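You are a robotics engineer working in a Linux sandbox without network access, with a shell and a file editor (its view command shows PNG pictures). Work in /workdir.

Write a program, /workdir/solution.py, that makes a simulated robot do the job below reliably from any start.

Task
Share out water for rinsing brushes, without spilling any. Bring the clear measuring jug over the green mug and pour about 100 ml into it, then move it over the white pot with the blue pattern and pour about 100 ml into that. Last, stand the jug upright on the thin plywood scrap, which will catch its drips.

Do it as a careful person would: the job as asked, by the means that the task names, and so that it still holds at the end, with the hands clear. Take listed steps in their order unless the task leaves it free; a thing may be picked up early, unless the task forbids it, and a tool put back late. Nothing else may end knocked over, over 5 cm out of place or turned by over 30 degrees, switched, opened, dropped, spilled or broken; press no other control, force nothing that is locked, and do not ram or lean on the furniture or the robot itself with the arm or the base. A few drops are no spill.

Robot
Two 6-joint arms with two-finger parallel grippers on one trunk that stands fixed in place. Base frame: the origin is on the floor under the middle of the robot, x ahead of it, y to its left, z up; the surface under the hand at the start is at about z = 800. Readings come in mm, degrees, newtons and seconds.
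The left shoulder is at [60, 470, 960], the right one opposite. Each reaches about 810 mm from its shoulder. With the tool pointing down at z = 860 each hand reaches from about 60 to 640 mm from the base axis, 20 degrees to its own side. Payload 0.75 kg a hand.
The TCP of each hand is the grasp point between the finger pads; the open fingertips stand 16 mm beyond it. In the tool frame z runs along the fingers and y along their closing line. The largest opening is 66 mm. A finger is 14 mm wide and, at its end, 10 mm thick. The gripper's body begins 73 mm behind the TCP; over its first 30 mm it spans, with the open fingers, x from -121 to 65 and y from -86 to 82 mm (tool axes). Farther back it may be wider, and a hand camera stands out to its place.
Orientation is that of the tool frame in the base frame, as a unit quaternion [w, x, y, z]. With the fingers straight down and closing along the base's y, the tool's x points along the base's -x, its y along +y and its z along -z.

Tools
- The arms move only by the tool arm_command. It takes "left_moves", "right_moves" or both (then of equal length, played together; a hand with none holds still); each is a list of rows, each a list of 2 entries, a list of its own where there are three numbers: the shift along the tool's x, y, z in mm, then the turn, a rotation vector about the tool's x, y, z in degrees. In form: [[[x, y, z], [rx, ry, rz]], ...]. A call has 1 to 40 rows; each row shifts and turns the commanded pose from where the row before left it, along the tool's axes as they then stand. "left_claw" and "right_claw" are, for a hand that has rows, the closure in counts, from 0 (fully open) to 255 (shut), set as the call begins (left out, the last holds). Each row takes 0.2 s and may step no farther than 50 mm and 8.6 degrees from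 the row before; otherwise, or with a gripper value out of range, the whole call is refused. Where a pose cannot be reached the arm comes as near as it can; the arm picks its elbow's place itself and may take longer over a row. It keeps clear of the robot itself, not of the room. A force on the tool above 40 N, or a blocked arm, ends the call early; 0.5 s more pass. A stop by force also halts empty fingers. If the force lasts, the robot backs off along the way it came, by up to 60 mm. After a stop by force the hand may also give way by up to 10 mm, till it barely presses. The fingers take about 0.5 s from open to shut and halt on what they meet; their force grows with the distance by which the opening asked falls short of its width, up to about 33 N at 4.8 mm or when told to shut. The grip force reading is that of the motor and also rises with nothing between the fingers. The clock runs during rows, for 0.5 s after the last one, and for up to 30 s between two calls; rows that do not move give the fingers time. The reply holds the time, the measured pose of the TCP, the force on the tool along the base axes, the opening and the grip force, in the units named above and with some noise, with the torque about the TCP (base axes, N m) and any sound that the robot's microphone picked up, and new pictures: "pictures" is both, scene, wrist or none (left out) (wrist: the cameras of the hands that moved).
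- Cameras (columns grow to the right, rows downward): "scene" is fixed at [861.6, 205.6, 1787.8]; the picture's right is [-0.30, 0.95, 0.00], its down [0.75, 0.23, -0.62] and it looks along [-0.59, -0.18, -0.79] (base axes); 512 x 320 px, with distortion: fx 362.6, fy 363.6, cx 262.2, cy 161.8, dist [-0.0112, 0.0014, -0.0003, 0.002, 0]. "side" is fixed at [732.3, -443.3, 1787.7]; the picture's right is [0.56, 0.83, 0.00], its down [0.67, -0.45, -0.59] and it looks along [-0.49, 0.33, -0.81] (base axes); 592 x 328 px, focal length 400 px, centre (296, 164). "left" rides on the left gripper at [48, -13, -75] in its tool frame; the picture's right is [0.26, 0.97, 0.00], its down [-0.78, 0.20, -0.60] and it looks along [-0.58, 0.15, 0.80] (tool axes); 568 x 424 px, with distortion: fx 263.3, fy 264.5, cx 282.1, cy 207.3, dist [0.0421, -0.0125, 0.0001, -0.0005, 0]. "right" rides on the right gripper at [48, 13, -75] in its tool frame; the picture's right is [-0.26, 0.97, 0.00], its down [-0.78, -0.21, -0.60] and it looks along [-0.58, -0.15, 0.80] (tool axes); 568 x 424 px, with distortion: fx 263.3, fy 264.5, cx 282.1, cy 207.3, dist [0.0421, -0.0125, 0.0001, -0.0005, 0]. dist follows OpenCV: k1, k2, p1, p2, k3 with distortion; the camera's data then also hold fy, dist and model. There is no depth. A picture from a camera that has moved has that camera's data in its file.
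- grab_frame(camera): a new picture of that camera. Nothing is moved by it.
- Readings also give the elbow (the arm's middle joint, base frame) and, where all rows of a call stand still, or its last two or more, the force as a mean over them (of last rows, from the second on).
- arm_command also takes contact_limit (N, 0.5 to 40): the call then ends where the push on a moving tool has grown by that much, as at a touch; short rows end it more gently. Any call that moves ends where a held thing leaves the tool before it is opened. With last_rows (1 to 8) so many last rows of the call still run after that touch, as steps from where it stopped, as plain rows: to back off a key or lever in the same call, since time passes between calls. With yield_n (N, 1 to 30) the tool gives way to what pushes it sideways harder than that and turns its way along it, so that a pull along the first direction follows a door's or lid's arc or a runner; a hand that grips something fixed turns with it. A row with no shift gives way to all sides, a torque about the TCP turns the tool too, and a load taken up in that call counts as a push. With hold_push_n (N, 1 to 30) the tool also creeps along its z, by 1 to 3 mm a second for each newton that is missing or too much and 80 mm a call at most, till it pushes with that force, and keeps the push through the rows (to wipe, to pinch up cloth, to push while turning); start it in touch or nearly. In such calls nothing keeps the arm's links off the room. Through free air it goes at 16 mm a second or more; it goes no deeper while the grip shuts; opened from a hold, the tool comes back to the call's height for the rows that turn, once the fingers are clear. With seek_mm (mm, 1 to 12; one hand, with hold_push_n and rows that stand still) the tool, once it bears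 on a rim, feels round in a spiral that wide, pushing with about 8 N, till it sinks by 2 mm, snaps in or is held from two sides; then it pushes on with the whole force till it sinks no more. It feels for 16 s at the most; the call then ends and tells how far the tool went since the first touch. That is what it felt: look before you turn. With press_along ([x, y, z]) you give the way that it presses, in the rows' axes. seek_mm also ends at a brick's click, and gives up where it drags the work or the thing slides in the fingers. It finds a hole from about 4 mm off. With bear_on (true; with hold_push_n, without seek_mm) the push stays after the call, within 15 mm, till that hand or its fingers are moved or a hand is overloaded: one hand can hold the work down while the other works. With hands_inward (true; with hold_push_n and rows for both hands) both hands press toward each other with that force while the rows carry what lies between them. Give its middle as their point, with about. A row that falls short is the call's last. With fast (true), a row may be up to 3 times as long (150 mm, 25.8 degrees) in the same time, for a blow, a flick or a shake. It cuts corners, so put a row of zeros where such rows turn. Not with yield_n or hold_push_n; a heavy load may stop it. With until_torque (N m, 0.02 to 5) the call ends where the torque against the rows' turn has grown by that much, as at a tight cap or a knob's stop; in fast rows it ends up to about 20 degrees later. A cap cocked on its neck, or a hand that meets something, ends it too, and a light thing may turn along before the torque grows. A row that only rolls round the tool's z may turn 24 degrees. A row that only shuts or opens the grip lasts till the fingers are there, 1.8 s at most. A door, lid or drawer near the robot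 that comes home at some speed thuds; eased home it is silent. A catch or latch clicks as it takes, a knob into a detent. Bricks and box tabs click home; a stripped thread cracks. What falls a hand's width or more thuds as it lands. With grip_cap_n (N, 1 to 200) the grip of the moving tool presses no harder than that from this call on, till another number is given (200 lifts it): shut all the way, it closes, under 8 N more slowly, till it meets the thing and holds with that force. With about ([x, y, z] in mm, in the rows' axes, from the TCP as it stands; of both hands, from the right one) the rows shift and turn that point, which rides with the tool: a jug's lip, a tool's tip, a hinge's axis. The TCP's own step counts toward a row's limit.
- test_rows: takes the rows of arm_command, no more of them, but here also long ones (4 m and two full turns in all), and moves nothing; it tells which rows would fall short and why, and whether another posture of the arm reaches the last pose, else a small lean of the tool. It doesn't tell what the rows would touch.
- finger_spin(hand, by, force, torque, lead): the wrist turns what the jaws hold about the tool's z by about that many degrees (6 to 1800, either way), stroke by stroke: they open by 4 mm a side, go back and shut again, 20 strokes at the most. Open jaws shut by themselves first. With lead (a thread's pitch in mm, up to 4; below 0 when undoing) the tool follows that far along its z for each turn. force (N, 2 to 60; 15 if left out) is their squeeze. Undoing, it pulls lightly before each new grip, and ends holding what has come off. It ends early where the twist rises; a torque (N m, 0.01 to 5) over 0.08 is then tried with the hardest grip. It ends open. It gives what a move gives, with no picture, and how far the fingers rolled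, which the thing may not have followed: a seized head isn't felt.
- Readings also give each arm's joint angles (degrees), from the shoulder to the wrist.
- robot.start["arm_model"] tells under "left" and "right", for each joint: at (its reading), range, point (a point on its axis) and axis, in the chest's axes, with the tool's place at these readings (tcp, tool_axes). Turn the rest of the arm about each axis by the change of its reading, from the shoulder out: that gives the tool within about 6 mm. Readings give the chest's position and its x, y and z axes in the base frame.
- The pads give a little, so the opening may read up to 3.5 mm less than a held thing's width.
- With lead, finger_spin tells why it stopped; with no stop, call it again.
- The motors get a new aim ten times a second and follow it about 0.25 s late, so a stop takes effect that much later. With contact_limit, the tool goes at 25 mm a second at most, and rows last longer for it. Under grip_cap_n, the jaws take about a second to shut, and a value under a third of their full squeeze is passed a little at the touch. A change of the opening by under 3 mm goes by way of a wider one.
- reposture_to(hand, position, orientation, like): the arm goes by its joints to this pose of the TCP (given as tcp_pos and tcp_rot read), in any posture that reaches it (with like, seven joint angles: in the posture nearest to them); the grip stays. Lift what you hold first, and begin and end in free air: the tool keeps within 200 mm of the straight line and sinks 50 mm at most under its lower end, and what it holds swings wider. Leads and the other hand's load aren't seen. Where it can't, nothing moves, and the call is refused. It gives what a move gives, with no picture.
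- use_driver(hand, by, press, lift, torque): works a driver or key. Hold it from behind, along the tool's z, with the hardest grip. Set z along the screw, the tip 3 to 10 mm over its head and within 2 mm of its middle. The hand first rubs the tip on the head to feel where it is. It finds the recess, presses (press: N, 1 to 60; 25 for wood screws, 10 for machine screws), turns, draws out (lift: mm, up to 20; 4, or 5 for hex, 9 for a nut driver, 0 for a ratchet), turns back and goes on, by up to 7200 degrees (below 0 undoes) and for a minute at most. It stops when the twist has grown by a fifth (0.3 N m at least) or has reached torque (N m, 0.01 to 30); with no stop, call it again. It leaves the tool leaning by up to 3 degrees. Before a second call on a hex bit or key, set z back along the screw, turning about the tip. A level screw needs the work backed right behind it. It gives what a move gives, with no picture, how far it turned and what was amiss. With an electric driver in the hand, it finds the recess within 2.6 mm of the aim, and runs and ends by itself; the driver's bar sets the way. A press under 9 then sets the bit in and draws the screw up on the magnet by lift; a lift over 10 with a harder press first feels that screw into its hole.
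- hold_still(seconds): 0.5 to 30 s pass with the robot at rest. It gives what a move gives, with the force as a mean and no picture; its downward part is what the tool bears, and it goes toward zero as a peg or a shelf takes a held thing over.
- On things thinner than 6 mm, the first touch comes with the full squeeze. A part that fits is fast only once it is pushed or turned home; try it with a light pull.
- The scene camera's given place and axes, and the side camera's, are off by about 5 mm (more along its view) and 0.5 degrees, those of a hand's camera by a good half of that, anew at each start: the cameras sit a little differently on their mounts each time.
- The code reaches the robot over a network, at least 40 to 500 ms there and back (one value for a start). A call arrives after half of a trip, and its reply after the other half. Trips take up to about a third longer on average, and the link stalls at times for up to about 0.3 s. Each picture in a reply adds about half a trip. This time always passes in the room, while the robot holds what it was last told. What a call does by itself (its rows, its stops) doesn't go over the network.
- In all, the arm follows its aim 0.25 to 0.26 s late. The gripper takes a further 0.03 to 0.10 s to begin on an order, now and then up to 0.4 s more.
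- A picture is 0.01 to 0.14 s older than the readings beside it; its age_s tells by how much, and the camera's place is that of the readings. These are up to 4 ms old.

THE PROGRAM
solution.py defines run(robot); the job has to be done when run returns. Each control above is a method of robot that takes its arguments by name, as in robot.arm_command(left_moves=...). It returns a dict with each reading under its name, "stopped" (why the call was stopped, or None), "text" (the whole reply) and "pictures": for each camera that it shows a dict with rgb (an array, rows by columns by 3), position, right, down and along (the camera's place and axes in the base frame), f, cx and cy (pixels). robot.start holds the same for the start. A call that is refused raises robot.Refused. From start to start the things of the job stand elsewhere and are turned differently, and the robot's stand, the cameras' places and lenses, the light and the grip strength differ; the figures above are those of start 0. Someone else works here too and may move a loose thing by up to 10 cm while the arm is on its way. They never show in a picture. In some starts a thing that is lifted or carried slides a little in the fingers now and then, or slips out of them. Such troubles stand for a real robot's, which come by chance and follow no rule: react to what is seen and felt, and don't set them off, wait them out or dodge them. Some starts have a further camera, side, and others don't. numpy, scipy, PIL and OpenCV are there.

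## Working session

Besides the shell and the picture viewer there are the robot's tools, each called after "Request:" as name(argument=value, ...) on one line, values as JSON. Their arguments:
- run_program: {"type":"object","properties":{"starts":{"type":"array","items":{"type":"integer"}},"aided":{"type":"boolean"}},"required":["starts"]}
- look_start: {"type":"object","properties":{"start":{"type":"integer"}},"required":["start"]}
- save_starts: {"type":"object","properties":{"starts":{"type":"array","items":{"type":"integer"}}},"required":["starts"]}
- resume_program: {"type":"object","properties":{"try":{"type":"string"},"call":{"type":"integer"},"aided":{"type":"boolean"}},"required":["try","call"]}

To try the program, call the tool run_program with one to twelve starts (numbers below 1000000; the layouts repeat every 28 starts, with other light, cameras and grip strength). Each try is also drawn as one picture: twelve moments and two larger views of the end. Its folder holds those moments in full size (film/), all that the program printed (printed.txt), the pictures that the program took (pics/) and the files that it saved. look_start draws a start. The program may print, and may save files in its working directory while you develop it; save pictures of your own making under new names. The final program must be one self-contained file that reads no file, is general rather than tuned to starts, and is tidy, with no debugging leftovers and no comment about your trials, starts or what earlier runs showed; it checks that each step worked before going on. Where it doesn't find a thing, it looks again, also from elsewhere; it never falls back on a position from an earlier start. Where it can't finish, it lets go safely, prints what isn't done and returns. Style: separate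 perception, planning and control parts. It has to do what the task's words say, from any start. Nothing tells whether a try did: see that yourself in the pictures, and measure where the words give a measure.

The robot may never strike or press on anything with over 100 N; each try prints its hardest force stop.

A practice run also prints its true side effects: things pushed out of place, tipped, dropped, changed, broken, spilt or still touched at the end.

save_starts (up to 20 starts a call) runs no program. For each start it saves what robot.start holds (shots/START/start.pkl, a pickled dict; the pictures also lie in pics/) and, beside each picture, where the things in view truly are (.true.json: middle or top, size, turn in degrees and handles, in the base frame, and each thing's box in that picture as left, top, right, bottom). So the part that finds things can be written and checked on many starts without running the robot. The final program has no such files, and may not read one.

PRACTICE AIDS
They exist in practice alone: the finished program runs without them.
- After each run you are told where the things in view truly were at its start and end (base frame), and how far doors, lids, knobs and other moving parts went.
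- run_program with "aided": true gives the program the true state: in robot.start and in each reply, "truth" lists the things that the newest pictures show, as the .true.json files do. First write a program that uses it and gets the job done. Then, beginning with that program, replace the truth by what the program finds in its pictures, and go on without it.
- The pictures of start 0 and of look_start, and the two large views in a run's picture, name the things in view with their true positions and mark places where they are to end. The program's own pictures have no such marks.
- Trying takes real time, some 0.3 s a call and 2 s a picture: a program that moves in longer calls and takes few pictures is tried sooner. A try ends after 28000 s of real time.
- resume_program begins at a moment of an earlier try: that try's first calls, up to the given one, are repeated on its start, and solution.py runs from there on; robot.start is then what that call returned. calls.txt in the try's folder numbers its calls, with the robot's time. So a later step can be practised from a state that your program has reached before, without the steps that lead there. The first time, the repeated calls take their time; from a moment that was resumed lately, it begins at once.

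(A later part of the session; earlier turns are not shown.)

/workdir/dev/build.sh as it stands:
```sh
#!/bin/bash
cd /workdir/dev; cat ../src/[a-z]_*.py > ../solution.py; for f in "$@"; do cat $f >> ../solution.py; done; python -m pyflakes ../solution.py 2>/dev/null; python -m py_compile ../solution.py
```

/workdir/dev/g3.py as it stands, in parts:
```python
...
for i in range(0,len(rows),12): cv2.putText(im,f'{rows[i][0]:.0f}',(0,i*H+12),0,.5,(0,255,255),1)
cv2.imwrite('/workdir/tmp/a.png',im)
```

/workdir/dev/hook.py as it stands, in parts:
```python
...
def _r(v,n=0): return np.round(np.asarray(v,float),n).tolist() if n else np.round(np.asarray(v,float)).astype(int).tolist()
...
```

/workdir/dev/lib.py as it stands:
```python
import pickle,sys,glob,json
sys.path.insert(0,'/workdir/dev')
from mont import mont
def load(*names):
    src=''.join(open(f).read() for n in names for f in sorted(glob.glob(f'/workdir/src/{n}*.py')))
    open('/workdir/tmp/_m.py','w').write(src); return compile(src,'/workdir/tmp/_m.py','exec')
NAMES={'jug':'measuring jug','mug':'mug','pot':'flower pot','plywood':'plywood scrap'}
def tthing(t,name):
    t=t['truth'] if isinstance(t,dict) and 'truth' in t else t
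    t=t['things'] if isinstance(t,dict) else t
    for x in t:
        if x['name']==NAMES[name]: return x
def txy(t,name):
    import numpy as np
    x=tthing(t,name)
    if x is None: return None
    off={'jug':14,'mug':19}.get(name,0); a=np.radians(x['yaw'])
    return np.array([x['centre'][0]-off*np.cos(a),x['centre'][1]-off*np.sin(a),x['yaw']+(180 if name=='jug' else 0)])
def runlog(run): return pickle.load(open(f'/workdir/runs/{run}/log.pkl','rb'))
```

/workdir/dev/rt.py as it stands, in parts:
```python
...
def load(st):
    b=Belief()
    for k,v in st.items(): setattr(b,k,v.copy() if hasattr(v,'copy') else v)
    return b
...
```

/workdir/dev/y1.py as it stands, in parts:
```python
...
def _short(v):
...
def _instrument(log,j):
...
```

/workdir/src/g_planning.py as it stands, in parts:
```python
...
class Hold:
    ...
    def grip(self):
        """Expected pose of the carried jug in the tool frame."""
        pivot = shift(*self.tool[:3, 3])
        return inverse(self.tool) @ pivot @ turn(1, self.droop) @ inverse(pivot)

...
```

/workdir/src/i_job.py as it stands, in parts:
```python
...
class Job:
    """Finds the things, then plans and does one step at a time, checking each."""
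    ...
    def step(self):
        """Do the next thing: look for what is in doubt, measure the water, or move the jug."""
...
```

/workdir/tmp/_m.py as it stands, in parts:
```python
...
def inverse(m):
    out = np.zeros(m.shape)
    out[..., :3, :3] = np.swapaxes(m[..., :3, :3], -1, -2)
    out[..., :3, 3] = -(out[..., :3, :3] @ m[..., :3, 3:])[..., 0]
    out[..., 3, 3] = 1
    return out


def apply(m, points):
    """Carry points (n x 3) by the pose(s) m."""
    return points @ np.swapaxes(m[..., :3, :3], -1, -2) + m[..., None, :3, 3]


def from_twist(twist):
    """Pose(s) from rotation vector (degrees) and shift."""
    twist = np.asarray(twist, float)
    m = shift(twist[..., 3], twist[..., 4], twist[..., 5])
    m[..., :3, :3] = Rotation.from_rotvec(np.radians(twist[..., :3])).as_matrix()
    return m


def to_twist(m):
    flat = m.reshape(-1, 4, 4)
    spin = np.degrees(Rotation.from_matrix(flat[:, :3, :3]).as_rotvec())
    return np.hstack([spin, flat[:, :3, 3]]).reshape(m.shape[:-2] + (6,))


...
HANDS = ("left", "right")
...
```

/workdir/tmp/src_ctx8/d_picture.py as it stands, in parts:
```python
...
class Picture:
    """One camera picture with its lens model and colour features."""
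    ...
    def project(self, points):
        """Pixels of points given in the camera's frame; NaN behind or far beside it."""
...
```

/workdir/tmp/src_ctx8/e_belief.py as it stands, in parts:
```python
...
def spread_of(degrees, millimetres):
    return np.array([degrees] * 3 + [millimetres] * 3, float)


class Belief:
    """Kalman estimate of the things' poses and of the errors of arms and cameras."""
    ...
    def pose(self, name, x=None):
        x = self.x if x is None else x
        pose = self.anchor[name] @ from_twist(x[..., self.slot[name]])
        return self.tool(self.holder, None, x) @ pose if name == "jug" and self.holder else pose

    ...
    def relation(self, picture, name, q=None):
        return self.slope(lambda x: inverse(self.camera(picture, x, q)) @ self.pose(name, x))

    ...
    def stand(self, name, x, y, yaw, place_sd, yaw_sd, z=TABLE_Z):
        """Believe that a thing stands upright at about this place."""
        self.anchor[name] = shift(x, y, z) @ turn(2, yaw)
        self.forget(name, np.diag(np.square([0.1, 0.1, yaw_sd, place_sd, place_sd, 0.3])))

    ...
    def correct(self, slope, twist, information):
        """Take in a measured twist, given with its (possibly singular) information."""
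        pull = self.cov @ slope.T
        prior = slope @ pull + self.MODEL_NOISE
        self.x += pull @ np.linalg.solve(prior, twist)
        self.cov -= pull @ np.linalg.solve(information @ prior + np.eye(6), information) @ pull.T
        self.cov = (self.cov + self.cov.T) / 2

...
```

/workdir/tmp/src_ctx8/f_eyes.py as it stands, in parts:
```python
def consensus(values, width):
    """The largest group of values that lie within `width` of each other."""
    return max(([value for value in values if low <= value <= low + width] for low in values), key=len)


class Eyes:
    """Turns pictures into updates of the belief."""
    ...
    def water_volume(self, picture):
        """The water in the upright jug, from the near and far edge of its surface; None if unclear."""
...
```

```bash
cd /workdir; python - <<'E'
p='src/f_eyes.py'; s=open(p).read()
a='''    """The largest group of values that lie within `width` of each other."""
    return max(([value for value in values if low <= value <= low + width] for low in values), key=len)
'''
b='''    """The largest, then the closest, group of values that lie within `width` of each other."""
    groups = [[value for value in values if low <= value <= low + width] for low in values]
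    return max(groups, key=lambda group: (len(group), min(group) - max(group)))
'''
assert a in s; open(p,'w').write(s.replace(a,b))
E
cat > dev/y3.py <<'E'
def _run(log):
    j=Job(log); _instrument(log,j); b=j.belief
    try:
        for _ in range(8):
            try: j.step()
            except Trouble as t: print('DBG trouble',t); break
            if j.hold: print('DBG',_short(j.hold),'slide',_r(to_twist(inverse(j.hold.tool)@inverse(b.grip()))),'F',log.calls[-3][2].get(j.hold.hand+'_grip_force')); break
    finally:
        pickle.dump(_SHOTS,open('shots.pkl','wb')); open('trace.txt','w').write('\n'.join(_TRACE)+'\n')
E
dev/build.sh hook.py y1.py y3.py
```

```text
(no output)
```

Request:
run_program(starts=[177,93,153], aided=true)

```text
start 177: the program ran to its end; ended at 105 s after 47 calls; force stops 0; side effects: jug is still touched; picture: runs/045_start177/film.png
truly, at the start (base frame, mm): measuring jug middle [338.0, -114.0, 872.0], turned -151.0 degrees; mug middle [419.0, 63.0, 847.0], turned 172.0 degrees; flower pot middle [504.0, -359.0, 863.0], turned -104.0 degrees; plywood scrap middle [387.0, 242.0, 803.0], turned 152.0 degrees
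truly, at the end (base frame, mm): measuring jug middle [339.0, -115.0, 1015.0], turned -151.0 degrees; mug middle [419.0, 63.0, 847.0], turned 172.0 degrees; flower pot middle [504.0, -359.0, 863.0], turned -104.0 degrees; plywood scrap middle [387.0, 242.0, 803.0], turned 152.0 degrees
truly, parts that move: measuring tape slides from 0 (shut) to 50 (open) mm: 50 at the start, 44 to 50 on the way, 50 at the end; measuring tape hook slides from 0 (shut) to 50 (open) mm: 50 at the start, 50 to 50 on the way, 50 at the end
DBG rHw1#27 slide [2, -1, -4, 1, -1, -3] F 33.1

start 93: the program ran to its end; ended at 113 s after 53 calls; force stops 0; side effects: jug is still touched; picture: runs/045_start93/film.png
truly, at the start (base frame, mm): measuring jug middle [338.0, -114.0, 872.0], turned -151.0 degrees; mug middle [419.0, 63.0, 847.0], turned 172.0 degrees; flower pot middle [504.0, -359.0, 863.0], turned -104.0 degrees; plywood scrap middle [387.0, 242.0, 803.0], turned 152.0 degrees
truly, at the end (base frame, mm): measuring jug middle [335.0, -111.0, 1009.0], turned -149.0 degrees; mug middle [419.0, 63.0, 847.0], turned 172.0 degrees; flower pot middle [504.0, -359.0, 863.0], turned -104.0 degrees; plywood scrap middle [387.0, 242.0, 803.0], turned 152.0 degrees
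truly, parts that move: measuring tape slides from 0 (shut) to 50 (open) mm: 50 at the start, 44 to 50 on the way, 50 at the end; measuring tape hook slides from 0 (shut) to 50 (open) mm: 50 at the start, 50 to 50 on the way, 50 at the end
DBG rHw1#27 slide [3, -1, -3, -2, -1, -3] F 29.8

start 153: the program ran to its end; ended at 122 s after 52 calls; force stops 0; side effects: jug is still touched; picture: runs/045_start153/film.png
truly, at the start (base frame, mm): measuring jug middle [455.0, -69.0, 872.0], turned 79.0 degrees; mug middle [412.0, 144.0, 847.0], turned -86.0 degrees; flower pot middle [410.0, -359.0, 863.0], turned 144.0 degrees; plywood scrap middle [294.0, 170.0, 803.0], turned -90.0 degrees
truly, at the end (base frame, mm): measuring jug middle [454.0, -72.0, 907.0], turned 75.0 degrees; mug middle [412.0, 144.0, 847.0], turned -86.0 degrees; flower pot middle [410.0, -359.0, 863.0], turned 144.0 degrees; plywood scrap middle [294.0, 170.0, 803.0], turned -90.0 degrees; measuring tape hook middle [720.0, -9.0, 817.0], slid to 50.0 (shut 0.0, open 50.0); measuring tape middle [745.0, 49.0, 817.0], slid to 50.0 (shut 0.0, open 50.0); measuring tape middle [763.0, 96.0, 817.0], slid to 50.0 (shut 0.0, open 50.0)
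truly, parts that move: measuring tape slides from 0 (shut) to 50 (open) mm: 50 at the start, 44 to 50 on the way, 50 at the end; measuring tape hook slides from 0 (shut) to 50 (open) mm: 50 at the start, 50 to 50 on the way, 50 at the end; spray bottle trigger turns from 0 (shut) to 20 (open) degrees: -0 at the start, -0 to -0 on the way, -0 at the end
DBG rRw1#38-nopour slide [-2, 0, -3, 0, -2, 0] F 26.4
```

```bash
cd /workdir; dev/build.sh; python dev/lint.py; wc -l solution.py; awk 'length>120' solution.py | wc -l; grep -n "print(\|open(\|pickle\|truth\|DBG\|TODO" solution.py; grep -n -i "start\b\|trial\|run " solution.py | cut -c1-140; cp solution.py tmp/final_v1.py
```

```text
unused arg pot_edges plain
unused arg plywood_edges plain
unused def run
2169 solution.py
0
2134:                print(f"Trying again, because {trouble}.")
2155:            print(f"The {target} has had about {amount:.0f} ml" + ("." if enough else ": not done."))
2157:            print("The jug stands on the plywood.")
2159:            print("Not done: standing the jug on the plywood" + ("; it is still held." if self.hold else "."))
2167:        print(f"Stopping, because {reason}.")
629:        self.cov[s.start + 2, s.start + 2] += yaw_sd ** 2
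870:        saved, trials = b.snapshot(), []
877:            trials.append((sum(fit.matched for fit in fits) / (1 if slack == 1 else 1.1), found, b.snapshot()))
880:        _, found, state = max(trials, key=lambda trial: trial[0])
1043:def joint_line(start, end, step=4.0):
1044:    return np.linspace(start, end, 2 + int(np.abs(end - start).max() / step))
1314:        start, end = up[-1], down[0]
1329:        detours = [[], [raised((start + end) / 2, 12)], [raised(start, 15), raised(end, 15)],
1330:                   [raised(start, 30), raised(end, 30)], [raised(start, 15), REST, raised(end, 15)],
1331:                   [raised(start, 15)], [raised(end, 15)]]
1332:        detours += [[raised(q, 15) + self.random.normal(size=6) * [20, 15, 15, 20, 20, 20] for q in (start, end)]
1336:                points = [start, *vias, end]
1342:    def carry_route(self, hold, start, goal, clearance, tries=500):
1349:        others, ends = self.occupied(OTHER[hand], REST), np.array([start, goal])
1501:        self.note(robot.start)
1654:        self.fixed = [name for name in ("scene", "side") if name in robot.start["pictures"]]
```

Request:
run_program(starts=[200,201,202,203,204,205,206,207,208,209,210,211])

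```text
start 200: the program ran to its end; ended at 431 s after 177 calls; force stops 0; side effects: none; picture: runs/046_start200/film.png
truly, at the start (base frame, mm): measuring jug middle [452.0, -61.0, 872.0], turned 163.0 degrees; mug middle [435.0, 119.0, 847.0], turned -77.0 degrees; flower pot middle [514.0, -278.0, 863.0], turned -146.0 degrees; plywood scrap middle [386.0, 325.0, 803.0], turned 30.0 degrees
truly, at the end (base frame, mm): measuring jug middle [400.0, 319.0, 878.0], turned -30.0 degrees; mug middle [435.0, 119.0, 847.0], turned -77.0 degrees; flower pot middle [514.0, -278.0, 863.0], turned -146.0 degrees; plywood scrap middle [386.0, 325.0, 803.0], turned 30.0 degrees
truly, parts that move: measuring tape hook slides from 0 (shut) to 50 (open) mm: 50 at the start, 50 to 50 on the way, 50 at the end; measuring tape slides from 0 (shut) to 50 (open) mm: 50 at the start, 44 to 50 on the way, 44 at the end; tape release button slides from 0 (shut) to 3 (open) mm: -0 at the start, -0 to -0 on the way, -0 at the end; spray bottle trigger turns from 0 (shut) to 20 (open) degrees: -0 at the start, -0 to -0 on the way, -0 at the end
The mug has had about 91 ml.
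The pot has had about 105 ml.
The jug stands on the plywood.

start 201: the program ran to its end; ended at 482 s after 205 calls; force stops 0; side effects: none; picture: runs/046_start201/film.png
truly, at the start (base frame, mm): measuring jug middle [446.0, -126.0, 872.0], turned -68.0 degrees; mug middle [427.0, 132.0, 847.0], turned 92.0 degrees; flower pot middle [298.0, -395.0, 863.0], turned 77.0 degrees; plywood scrap middle [274.0, 67.0, 803.0], turned 86.0 degrees; spray bottle middle [540.0, 639.0, 935.0], turned -80.0 degrees; sponge middle [550.0, 465.0, 816.0]; sanding block middle [550.0, 360.0, 815.0], turned -172.0 degrees
truly, at the end (base frame, mm): measuring jug middle [281.0, 57.0, 878.0], turned -60.0 degrees; mug middle [427.0, 132.0, 847.0], turned 92.0 degrees; flower pot middle [298.0, -395.0, 863.0], turned 77.0 degrees; plywood scrap middle [274.0, 67.0, 803.0], turned 86.0 degrees
truly, parts that move: measuring tape slides from 0 (shut) to 50 (open) mm: 50 at the start, 44 to 50 on the way, 50 at the end; measuring tape hook slides from 0 (shut) to 50 (open) mm: 50 at the start, 50 to 50 on the way, 50 at the end; spray bottle trigger turns from 0 (shut) to 20 (open) degrees: -0 at the start, -0 to -0 on the way, -0 at the end
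The mug has had about 89 ml.
The pot has had about 96 ml.
The jug stands on the plywood.

start 202: the program ran to its end; ended at 515 s after 223 calls; force stops 0; side effects: none; picture: runs/046_start202/film.png
truly, at the start (base frame, mm): measuring jug middle [393.0, -169.0, 872.0], turned -125.0 degrees; mug middle [500.0, 182.0, 847.0], turned 113.0 degrees; flower pot middle [502.0, -383.0, 863.0], turned -178.0 degrees; plywood scrap middle [313.0, 163.0, 803.0], turned 114.0 degrees
truly, at the end (base frame, mm): measuring jug middle [305.0, 158.0, 878.0], turned -151.0 degrees; mug middle [500.0, 182.0, 847.0], turned 113.0 degrees; flower pot middle [502.0, -383.0, 863.0], turned -178.0 degrees; plywood scrap middle [313.0, 163.0, 803.0], turned 114.0 degrees
truly, parts that move: measuring tape slides from 0 (shut) to 50 (open) mm: 50 at the start, 44 to 50 on the way, 50 at the end; measuring tape hook slides from 0 (shut) to 50 (open) mm: 50 at the start, 50 to 50 on the way, 50 at the end; tape release button slides from 0 (shut) to 3 (open) mm: -0 at the start, -0 to -0 on the way, -0 at the end
The mug has had about 88 ml.
The pot has had about 103 ml.
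The jug stands on the plywood.

start 203: the program ran to its end; ended at 533 s after 219 calls; force stops 0; side effects: none; picture: runs/046_start203/film.png
truly, at the start (base frame, mm): measuring jug middle [336.0, -74.0, 872.0], turned 148.0 degrees; mug middle [364.0, 106.0, 847.0], turned -98.0 degrees; flower pot middle [483.0, -357.0, 863.0], turned 147.0 degrees; plywood scrap middle [398.0, 290.0, 803.0], turned -45.0 degrees
truly, at the end (base frame, mm): measuring jug middle [387.0, 282.0, 878.0], turned -180.0 degrees; mug middle [364.0, 106.0, 847.0], turned -98.0 degrees; flower pot middle [483.0, -357.0, 863.0], turned 147.0 degrees; plywood scrap middle [398.0, 290.0, 803.0], turned -45.0 degrees
truly, parts that move: measuring tape hook slides from 0 (shut) to 50 (open) mm: 50 at the start, 50 to 50 on the way, 50 at the end; measuring tape slides from 0 (shut) to 50 (open) mm: 50 at the start, 44 to 50 on the way, 50 at the end
The mug has had about 93 ml.
The pot has had about 107 ml.
The jug stands on the plywood.

start 204: the program ran to its end; ended at 494 s after 212 calls; force stops 0; side effects: none; picture: runs/046_start204/film.png
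truly, at the start (base frame, mm): measuring jug middle [444.0, -99.0, 872.0], turned -141.0 degrees; mug middle [496.0, 207.0, 847.0], turned -153.0 degrees; flower pot middle [464.0, -382.0, 863.0], turned -158.0 degrees; plywood scrap middle [310.0, 145.0, 803.0], turned -75.0 degrees
truly, at the end (base frame, mm): measuring jug middle [302.0, 133.0, 878.0], turned -151.0 degrees; mug middle [496.0, 207.0, 847.0], turned -153.0 degrees; flower pot middle [464.0, -382.0, 863.0], turned -158.0 degrees; plywood scrap middle [310.0, 145.0, 803.0], turned -75.0 degrees
truly, parts that move: measuring tape slides from 0 (shut) to 50 (open) mm: 44 at the start, 44 to 50 on the way, 50 at the end; measuring tape hook slides from 0 (shut) to 50 (open) mm: 50 at the start, 50 to 50 on the way, 50 at the end; tape release button slides from 0 (shut) to 3 (open) mm: -0 at the start, -0 to -0 on the way, -0 at the end
The mug has had about 93 ml.
The pot has had about 103 ml.
The jug stands on the plywood.

start 205: the program ran to its end; ended at 422 s after 177 calls; force stops 0; side effects: none; picture: runs/046_start205/film.png
truly, at the start (base frame, mm): measuring jug middle [338.0, -114.0, 872.0], turned -151.0 degrees; mug middle [419.0, 63.0, 847.0], turned 172.0 degrees; flower pot middle [504.0, -359.0, 863.0], turned -104.0 degrees; plywood scrap middle [387.0, 242.0, 803.0], turned 152.0 degrees
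truly, at the end (base frame, mm): measuring jug middle [399.0, 238.0, 878.0], turned -15.0 degrees; mug middle [419.0, 63.0, 847.0], turned 172.0 degrees; flower pot middle [504.0, -359.0, 863.0], turned -104.0 degrees; plywood scrap middle [387.0, 242.0, 803.0], turned 152.0 degrees
truly, parts that move: measuring tape slides from 0 (shut) to 50 (open) mm: 50 at the start, 44 to 50 on the way, 50 at the end; measuring tape hook slides from 0 (shut) to 50 (open) mm: 50 at the start, 50 to 50 on the way, 50 at the end; tape release button slides from 0 (shut) to 3 (open) mm: -0 at the start, -0 to -0 on the way, -0 at the end
The mug has had about 99 ml.
The pot has had about 106 ml.
The jug stands on the plywood.

start 206: the program ran to its end; ended at 566 s after 233 calls; force stops 0; side effects: none; picture: runs/046_start206/film.png
truly, at the start (base frame, mm): measuring jug middle [552.0, -117.0, 872.0], turned 164.0 degrees; mug middle [497.0, 45.0, 847.0], turned 162.0 degrees; flower pot middle [433.0, -325.0, 863.0], turned -120.0 degrees; plywood scrap middle [348.0, 159.0, 803.0], turned -91.0 degrees
truly, at the end (base frame, mm): measuring jug middle [353.0, 143.0, 878.0], turned -74.0 degrees; mug middle [497.0, 45.0, 847.0], turned 162.0 degrees; flower pot middle [433.0, -325.0, 863.0], turned -120.0 degrees; plywood scrap middle [348.0, 159.0, 803.0], turned -91.0 degrees
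truly, parts that move: measuring tape hook slides from 0 (shut) to 50 (open) mm: 50 at the start, 50 to 50 on the way, 50 at the end; measuring tape slides from 0 (shut) to 50 (open) mm: 50 at the start, 44 to 50 on the way, 50 at the end
The mug has had about 92 ml.
The pot has had about 98 ml.
The jug stands on the plywood.

start 207: the program ran to its end; ended at 485 s after 172 calls; force stops 0; side effects: none; picture: runs/046_start207/film.png
truly, at the start (base frame, mm): measuring jug middle [309.0, -61.0, 872.0], turned 100.0 degrees; mug middle [510.0, 73.0, 847.0], turned -50.0 degrees; flower pot middle [517.0, -347.0, 863.0], turned 82.0 degrees; plywood scrap middle [324.0, 154.0, 803.0], turned -64.0 degrees
truly, at the end (base frame, mm): measuring jug middle [311.0, 149.0, 878.0], turned -165.0 degrees; mug middle [510.0, 73.0, 847.0], turned -50.0 degrees; flower pot middle [517.0, -347.0, 863.0], turned 82.0 degrees; plywood scrap middle [324.0, 154.0, 803.0], turned -64.0 degrees
truly, parts that move: measuring tape slides from 0 (shut) to 50 (open) mm: 50 at the start, 44 to 50 on the way, 50 at the end; measuring tape hook slides from 0 (shut) to 50 (open) mm: 50 at the start, 50 to 50 on the way, 50 at the end
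The mug has had about 102 ml.
The pot has had about 102 ml.
The jug stands on the plywood.

start 208: the program ran to its end; ended at 540 s after 211 calls; force stops 0; side effects: none; picture: runs/046_start208/film.png
truly, at the start (base frame, mm): measuring jug middle [520.0, -97.0, 872.0], turned -98.0 degrees; mug middle [496.0, 90.0, 847.0], turned -109.0 degrees; flower pot middle [469.0, -431.0, 863.0], turned 94.0 degrees; plywood scrap middle [350.0, 146.0, 803.0], turned 85.0 degrees
truly, at the end (base frame, mm): measuring jug middle [338.0, 143.0, 878.0], turned -165.0 degrees; mug middle [496.0, 90.0, 847.0], turned -109.0 degrees; flower pot middle [469.0, -431.0, 863.0], turned 94.0 degrees; plywood scrap middle [350.0, 146.0, 803.0], turned 85.0 degrees
truly, parts that move: measuring tape hook slides from 0 (shut) to 50 (open) mm: 50 at the start, 50 to 50 on the way, 50 at the end; measuring tape slides from 0 (shut) to 50 (open) mm: 50 at the start, 50 to 50 on the way, 50 at the end
The mug has had about 89 ml.
The pot has had about 112 ml.
The jug stands on the plywood.

start 209: the program ran to its end; ended at 666 s after 264 calls; force stops 0; side effects: none; picture: runs/046_start209/film.png
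truly, at the start (base frame, mm): measuring jug middle [455.0, -69.0, 872.0], turned 79.0 degrees; mug middle [412.0, 144.0, 847.0], turned -86.0 degrees; flower pot middle [410.0, -359.0, 863.0], turned 144.0 degrees; plywood scrap middle [294.0, 170.0, 803.0], turned -90.0 degrees
truly, at the end (base frame, mm): measuring jug middle [283.0, 164.0, 878.0], turned -166.0 degrees; mug middle [412.0, 144.0, 847.0], turned -86.0 degrees; flower pot middle [410.0, -359.0, 863.0], turned 144.0 degrees; plywood scrap middle [294.0, 170.0, 803.0], turned -90.0 degrees
truly, parts that move: measuring tape slides from 0 (shut) to 50 (open) mm: 50 at the start, 44 to 50 on the way, 50 at the end; measuring tape hook slides from 0 (shut) to 50 (open) mm: 50 at the start, 50 to 50 on the way, 50 at the end; spray bottle trigger turns from 0 (shut) to 20 (open) degrees: -0 at the start, -0 to -0 on the way, -0 at the end
The mug has had about 102 ml.
The pot has had about 99 ml.
The jug stands on the plywood.

start 210: the program ran to its end; ended at 550 s after 245 calls; force stops 0; side effects: none; picture: runs/046_start210/film.png
truly, at the start (base frame, mm): measuring jug middle [327.0, -120.0, 872.0], turned 179.0 degrees; mug middle [465.0, 68.0, 847.0], turned 80.0 degrees; flower pot middle [488.0, -397.0, 863.0], turned 51.0 degrees; plywood scrap middle [341.0, 82.0, 803.0], turned -89.0 degrees
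truly, at the end (base frame, mm): measuring jug middle [331.0, 91.0, 878.0], turned 134.0 degrees; mug middle [465.0, 68.0, 847.0], turned 80.0 degrees; flower pot middle [488.0, -397.0, 863.0], turned 51.0 degrees; plywood scrap middle [341.0, 82.0, 803.0], turned -89.0 degrees; spray bottle trigger middle [583.0, 673.0, 1025.0], turned to -0.0 degrees (shut 0.0, open 20.0)
truly, parts that move: measuring tape slides from 0 (shut) to 50 (open) mm: 50 at the start, 0 to 50 on the way, 50 at the end; measuring tape hook slides from 0 (shut) to 50 (open) mm: 50 at the start, 50 to 50 on the way, 50 at the end; spray bottle trigger turns from 0 (shut) to 20 (open) degrees: -0 at the start, -0 to -0 on the way, -0 at the end
Trying again, because the jug has slid too far in the fingers.
The mug has had about 102 ml.
The pot has had about 96 ml.
The jug stands on the plywood.

start 211: the program ran to its end; ended at 438 s after 175 calls; force stops 0; side effects: none; picture: runs/046_start211/film.png
truly, at the start (base frame, mm): measuring jug middle [414.0, -79.0, 872.0], turned 156.0 degrees; mug middle [456.0, 74.0, 847.0], turned -6.0 degrees; flower pot middle [549.0, -400.0, 863.0], turned -124.0 degrees; plywood scrap middle [495.0, 291.0, 803.0], turned 80.0 degrees
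truly, at the end (base frame, mm): measuring jug middle [485.0, 291.0, 878.0], turned -164.0 degrees; mug middle [456.0, 74.0, 847.0], turned -6.0 degrees; flower pot middle [549.0, -400.0, 863.0], turned -124.0 degrees; plywood scrap middle [495.0, 291.0, 803.0], turned 80.0 degrees
truly, parts that move: measuring tape hook slides from 0 (shut) to 50 (open) mm: 50 at the start, 50 to 50 on the way, 50 at the end; measuring tape slides from 0 (shut) to 50 (open) mm: 50 at the start, 44 to 50 on the way, 44 at the end; tape release button slides from 0 (shut) to 3 (open) mm: -0 at the start, -0 to -0 on the way, -0 at the end
The mug has had about 102 ml.
The pot has had about 106 ml.
The jug stands on the plywood.
```

```bash
cd /workdir; ls runs/046_start200 runs/046_start200/pics | tr '\n' ' ' | cut -c1-1500; echo; cat runs/046_start200/pics/$(ls runs/046_start200/pics | grep json | tail -1) | tr -d ' \n' | cut -c1-700; echo; ls runs/046_start200/film; cat dev/wl.py
```

```text
runs/046_start200: calls.txt film film.png pics printed.txt solution.py  runs/046_start200/pics: 000_left.json 000_left.png 000_right.json 000_right.png 000_scene.json 000_scene.png 000_side.json 000_side.png 003_left.json 003_left.png 004_right.json 004_right.png 008_scene.json 008_scene.png 009_side.json 009_side.png 012_left.json 012_left.png 016_left.json 016_left.png 021_right.json 021_right.png 025_right.json 025_right.png 030_right.json 030_right.png 032_right.json 032_right.png 035_right.json 035_right.png 038_right.json 038_right.png 043_right.json 043_right.png 048_scene.json 048_scene.png 049_side.json 049_side.png 050_right.json 050_right.png 054_scene.json 054_scene.png 055_side.json 055_side.png 056_right.json 056_right.png 065_left.json 065_left.png 066_scene.json 066_scene.png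 067_side.json 067_side.png 071_left.json 071_left.png 072_scene.json 072_scene.png 073_side.json 073_side.png 075_left.json 075_left.png 076_scene.json 076_scene.png 077_side.json 077_side.png 079_left.json 079_left.png 080_scene.json 080_scene.png 081_side.json 081_side.png 086_left.json 086_left.png 087_scene.json 087_scene.png 088_side.json 088_side.png 091_left.json 091_left.png 092_scene.json 092_scene.png 093_side.json 093_side.png 100_left.json 100_left.png 106_left.json 106_left.png 107_scene.json 107_scene.png 108_side.json 108_side.png 110_left.json 110_left.png 111_scene.json 111_scene.png 112_side.json 112_side.png 117_left.json 117_left.png 118_scene.json 118_scene.png 119_s

{"position":[478.9,453.9,1104.6],"right":[0.7037,-0.6619,0.2586],"down":[-0.5945,-0.349,0.7244],"along":[-0.3892,-0.6635,-0.639],"f":263.3,"cx":282.1,"cy":207.3,"fy":264.5,"dist":[0.0421,-0.0125,0.0001,-0.0005,0],"model":"radial","age_s":0.105}

00_0s.png
01_30s.png
02_65s.png
03_94s.png
04_121s.png
05_144s.png
06_197s.png
07_218s.png
08_298s.png
09_348s.png
10_396s.png
11_431s.png
# wl.py RUN:call ... : zoom on the water, plain and with the gauged level; prints the score peaks
from vs import *
ims=[];ims2=[]
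for a in sys.argv[1:]:
    run,c=a.split(':'); R=Run(glob.glob(f'/workdir/runs/{run}')[0].split('/')[-1]); sh=[x for x in R.S if x['call']==int(c) and x['kind']=='level'][-1]; b,E,p=R.setup(sh)
    pose=b.relation(p,'jug')[0]; d=np.linalg.norm(pose[:3,3]); z=max(1,min(6,420/(140*p.focal[0]/d)))
    f=b.fit(p,'jug')[0]; pose=pose@from_twist(f.twist); eye=inverse(pose)[:3,3]
    im=cv2.resize(p.rgb[...,::-1],None,fx=z,fy=z,interpolation=cv2.INTER_CUBIC); im2=im.copy()
    def dots(P,col):
        for px in p.project(apply(pose,P)): cv2.circle(im2,tuple(np.rint((px+.5)*z-.5).astype(int).tolist()),1,col,-1)
    dots(water_edges(level_of_volume(sh['volume']),b.pose('jug')[2,:3])[:,:3],(255,0,255)); dots(jug_edges(eye,False)[:,:3],(0,255,255))
    c0=p.project(apply(pose,np.array([[0,0,25.],[0,0,60]])))*z; ang=np.degrees(np.arctan2(*(c0[1]-c0[0])))
    M=cv2.getRotationMatrix2D(tuple(c0[0].tolist()),180-ang,1); M[:,2]+=np.array([215,190])-c0[0]
    a1,a2=(cv2.warpAffine(i,M,(430,340)) for i in(im,im2)); cv2.putText(a1,f"{a[-12:]} {sh['volume']:.0f} el{np.degrees(np.arctan2(eye[2]-25,np.hypot(*eye[:2]))):.0f} d{d:.0f}",(5,20),0,.6,(0,255,0),2); ims.append(a1); ims2.append(a2)
n=3; out=[]
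for k in range(0,len(ims),n):
    pad=[0*ims[0]]*(n-len(ims[k:k+n])); out+=ims[k:k+n]+pad+ims2[k:k+n]+pad
grid(out,n)
```

```bash
cd /workdir/dev; cat > off.py <<'E'
# independent re-measurement on plain runs: water left in the jug, from pictures that the program did not gauge
from p1 import *
import os
from PIL import Image
END={200:(400,319,-30),201:(281,57,-60),202:(305,158,-151),203:(387,282,-180),204:(302,133,-151),205:(399,238,-15),206:(353,143,-74),207:(311,149,-165),208:(338,143,-165),209:(283,164,-166),210:(331,91,134),211:(485,291,-164)}
class B(Belief):
    PRIORS={**Belief.PRIORS,**{h:spread_of(2.5,7) for h in HANDS}}
    def camera(s,p,x=None,q=None):
        x=s.x if x is None else x
        return p.stated_pose@from_twist(x[...,s.slot[p.name]])
    def blockers(s,p,name): return np.array([[0,0,0,1.]])
ims=[]
for k,(x,y,a) in END.items():
    f=sorted(glob.glob(f'/workdir/runs/046_start{k}/pics/*_left.json')+glob.glob(f'/workdir/runs/046_start{k}/pics/*_right.json'))[-1]
    d=json.load(open(f)); d['rgb']=np.array(Image.open(f[:-4]+'png').convert('RGB')); p=Picture(f[:-5].split('_')[-1],d)
    b=B(); r=np.radians(a); b.stand('jug',x-14.3*np.cos(r),y-14.3*np.sin(r),a+180,1,1,806); E=Eyes(b)
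    for _ in range(2):
        fit,slope=b.fit(p,'jug'); b.correct(slope,fit.twist,fit.information)
    v=E.water_volume(p); pose=b.relation(p,'jug')[0]; eye=inverse(pose)[:3,3]
    print(k,os.path.basename(f),round(fit.share,2),v and round(v),'elev',round(np.degrees(np.arctan2(eye[2]-20,np.hypot(*eye[:2])))),open(f'/workdir/runs/046_start{k}/printed.txt').read().split('about')[1:])
    z=300/(170*p.focal[0]/np.linalg.norm(pose[:3,3])); c0=p.project(apply(pose,np.array([[0,0,45.],[0,0,80]]))); ang=np.degrees(np.arctan2(*(c0[1]-c0[0])))
    M=cv2.getRotationMatrix2D(tuple(c0[0].tolist()),180-ang,z); M[:,2]+=np.array([160,190])-c0[0]
    im=cv2.warpAffine(p.rgb[...,::-1].copy(),M,(320,340),flags=cv2.INTER_CUBIC); cv2.putText(im,f"{k} {v and round(v)}",(5,20),0,.7,(0,255,0),2); ims.append(im)
cv2.imwrite('/workdir/tmp/a.png',np.vstack([np.hstack(ims[i:i+4]) for i in(0,4,8)]))
E
python off.py | cut -c1-150
```

```text
200 206_left.json 0.84 None elev 61 [' 91 ml.\nThe pot has had ', ' 105 ml.\nThe jug stands on the plywood.\n']
201 236_left.json 0.72 None elev 68 [' 89 ml.\nThe pot has had ', ' 96 ml.\nThe jug stands on the plywood.\n']
202 253_left.json 0.6 105 elev 55 [' 88 ml.\nThe pot has had ', ' 103 ml.\nThe jug stands on the plywood.\n']
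203 246_left.json 0.78 105 elev 53 [' 93 ml.\nThe pot has had ', ' 107 ml.\nThe jug stands on the plywood.\n']
204 241_left.json 0.79 105 elev 52 [' 93 ml.\nThe pot has had ', ' 103 ml.\nThe jug stands on the plywood.\n']
205 204_left.json 0.81 None elev 62 [' 99 ml.\nThe pot has had ', ' 106 ml.\nThe jug stands on the plywood.\n']
206 262_left.json 0.82 None elev 81 [' 92 ml.\nThe pot has had ', ' 98 ml.\nThe jug stands on the plywood.\n']
207 200_left.json 0.51 None elev 63 [' 102 ml.\nThe pot has had ', ' 102 ml.\nThe jug stands on the plywood.\n']
208 242_left.json 0.8 99 elev 40 [' 89 ml.\nThe pot has had ', ' 112 ml.\nThe jug stands on the plywood.\n']
209 294_left.json 0.56 None elev 61 [' 102 ml.\nThe pot has had ', ' 99 ml.\nThe jug stands on the plywood.\n']
210 278_left.json 0.83 None elev 62 [' 102 ml.\nThe pot has had ', ' 96 ml.\nThe jug stands on the plywood.\n']
211 205_left.json 0.82 None elev 76 [' 102 ml.\nThe pot has had ', ' 106 ml.\nThe jug stands on the plywood.\n']
```

View /workdir/tmp/a.png

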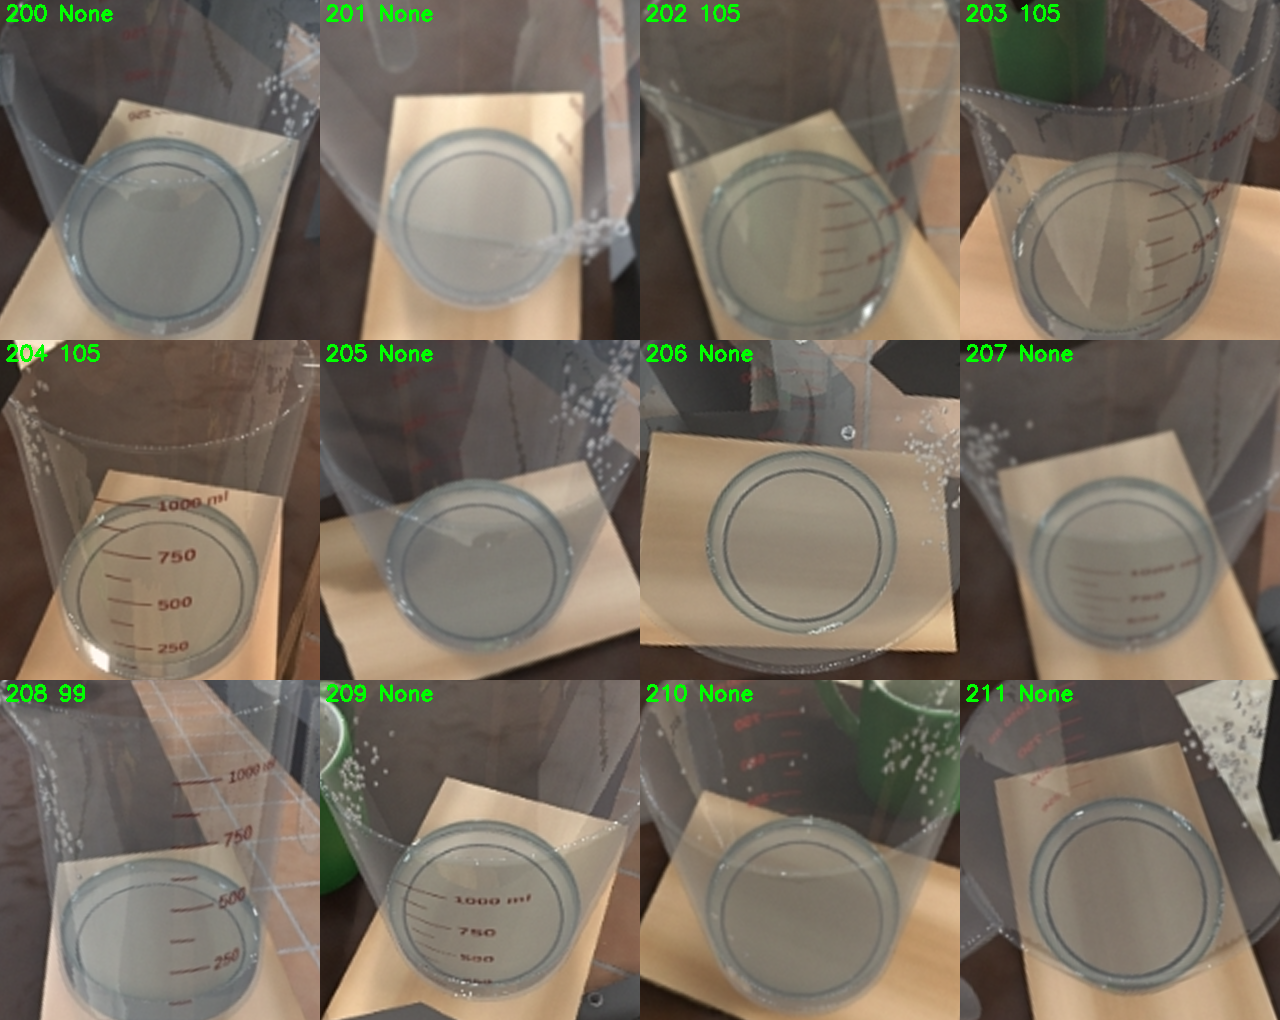

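```bash
cd /workdir && cmp solution.py tmp/final_v1.py && echo same && wc -l solution.py && python3 -m py_compile solution.py && echo compiled && grep -nE "open\(|np\.load|pickle|imread|imwrite|truth|savez|\.save\(" solution.py; ls -d tries/* 2>/dev/null | tail -15; ls
```

```text
same
2169 solution.py
compiled
__pycache__
crops.py
dev
mont.py
pics
runs
shots
solution.py
src
start0
tmp
tools_list.py
```

```bash
cd /workdir && ls runs | tail -14; for d in runs/046_*; do echo "== $d"; tail -n 8 $d/printed.txt; done; grep -nE "#" solution.py | grep -iE "start [0-9]|trial|tried|earlier run|debug|todo" 
```

```text
045_start177
045_start93
046_start200
046_start201
046_start202
046_start203
046_start204
046_start205
046_start206
046_start207
046_start208
046_start209
046_start210
046_start211
== runs/046_start200
The mug has had about 91 ml.
The pot has had about 105 ml.
The jug stands on the plywood.
== runs/046_start201
The mug has had about 89 ml.
The pot has had about 96 ml.
The jug stands on the plywood.
== runs/046_start202
The mug has had about 88 ml.
The pot has had about 103 ml.
The jug stands on the plywood.
== runs/046_start203
The mug has had about 93 ml.
The pot has had about 107 ml.
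The jug stands on the plywood.
== runs/046_start204
The mug has had about 93 ml.
The pot has had about 103 ml.
The jug stands on the plywood.
== runs/046_start205
The mug has had about 99 ml.
The pot has had about 106 ml.
The jug stands on the plywood.
== runs/046_start206
The mug has had about 92 ml.
The pot has had about 98 ml.
The jug stands on the plywood.
== runs/046_start207
The mug has had about 102 ml.
The pot has had about 102 ml.
The jug stands on the plywood.
== runs/046_start208
The mug has had about 89 ml.
The pot has had about 112 ml.
The jug stands on the plywood.
== runs/046_start209
The mug has had about 102 ml.
The pot has had about 99 ml.
The jug stands on the plywood.
== runs/046_start210
Trying again, because the jug has slid too far in the fingers.
The mug has had about 102 ml.
The pot has had about 96 ml.
The jug stands on the plywood.
== runs/046_start211
The mug has had about 102 ml.
The pot has had about 106 ml.
The jug stands on the plywood.
```

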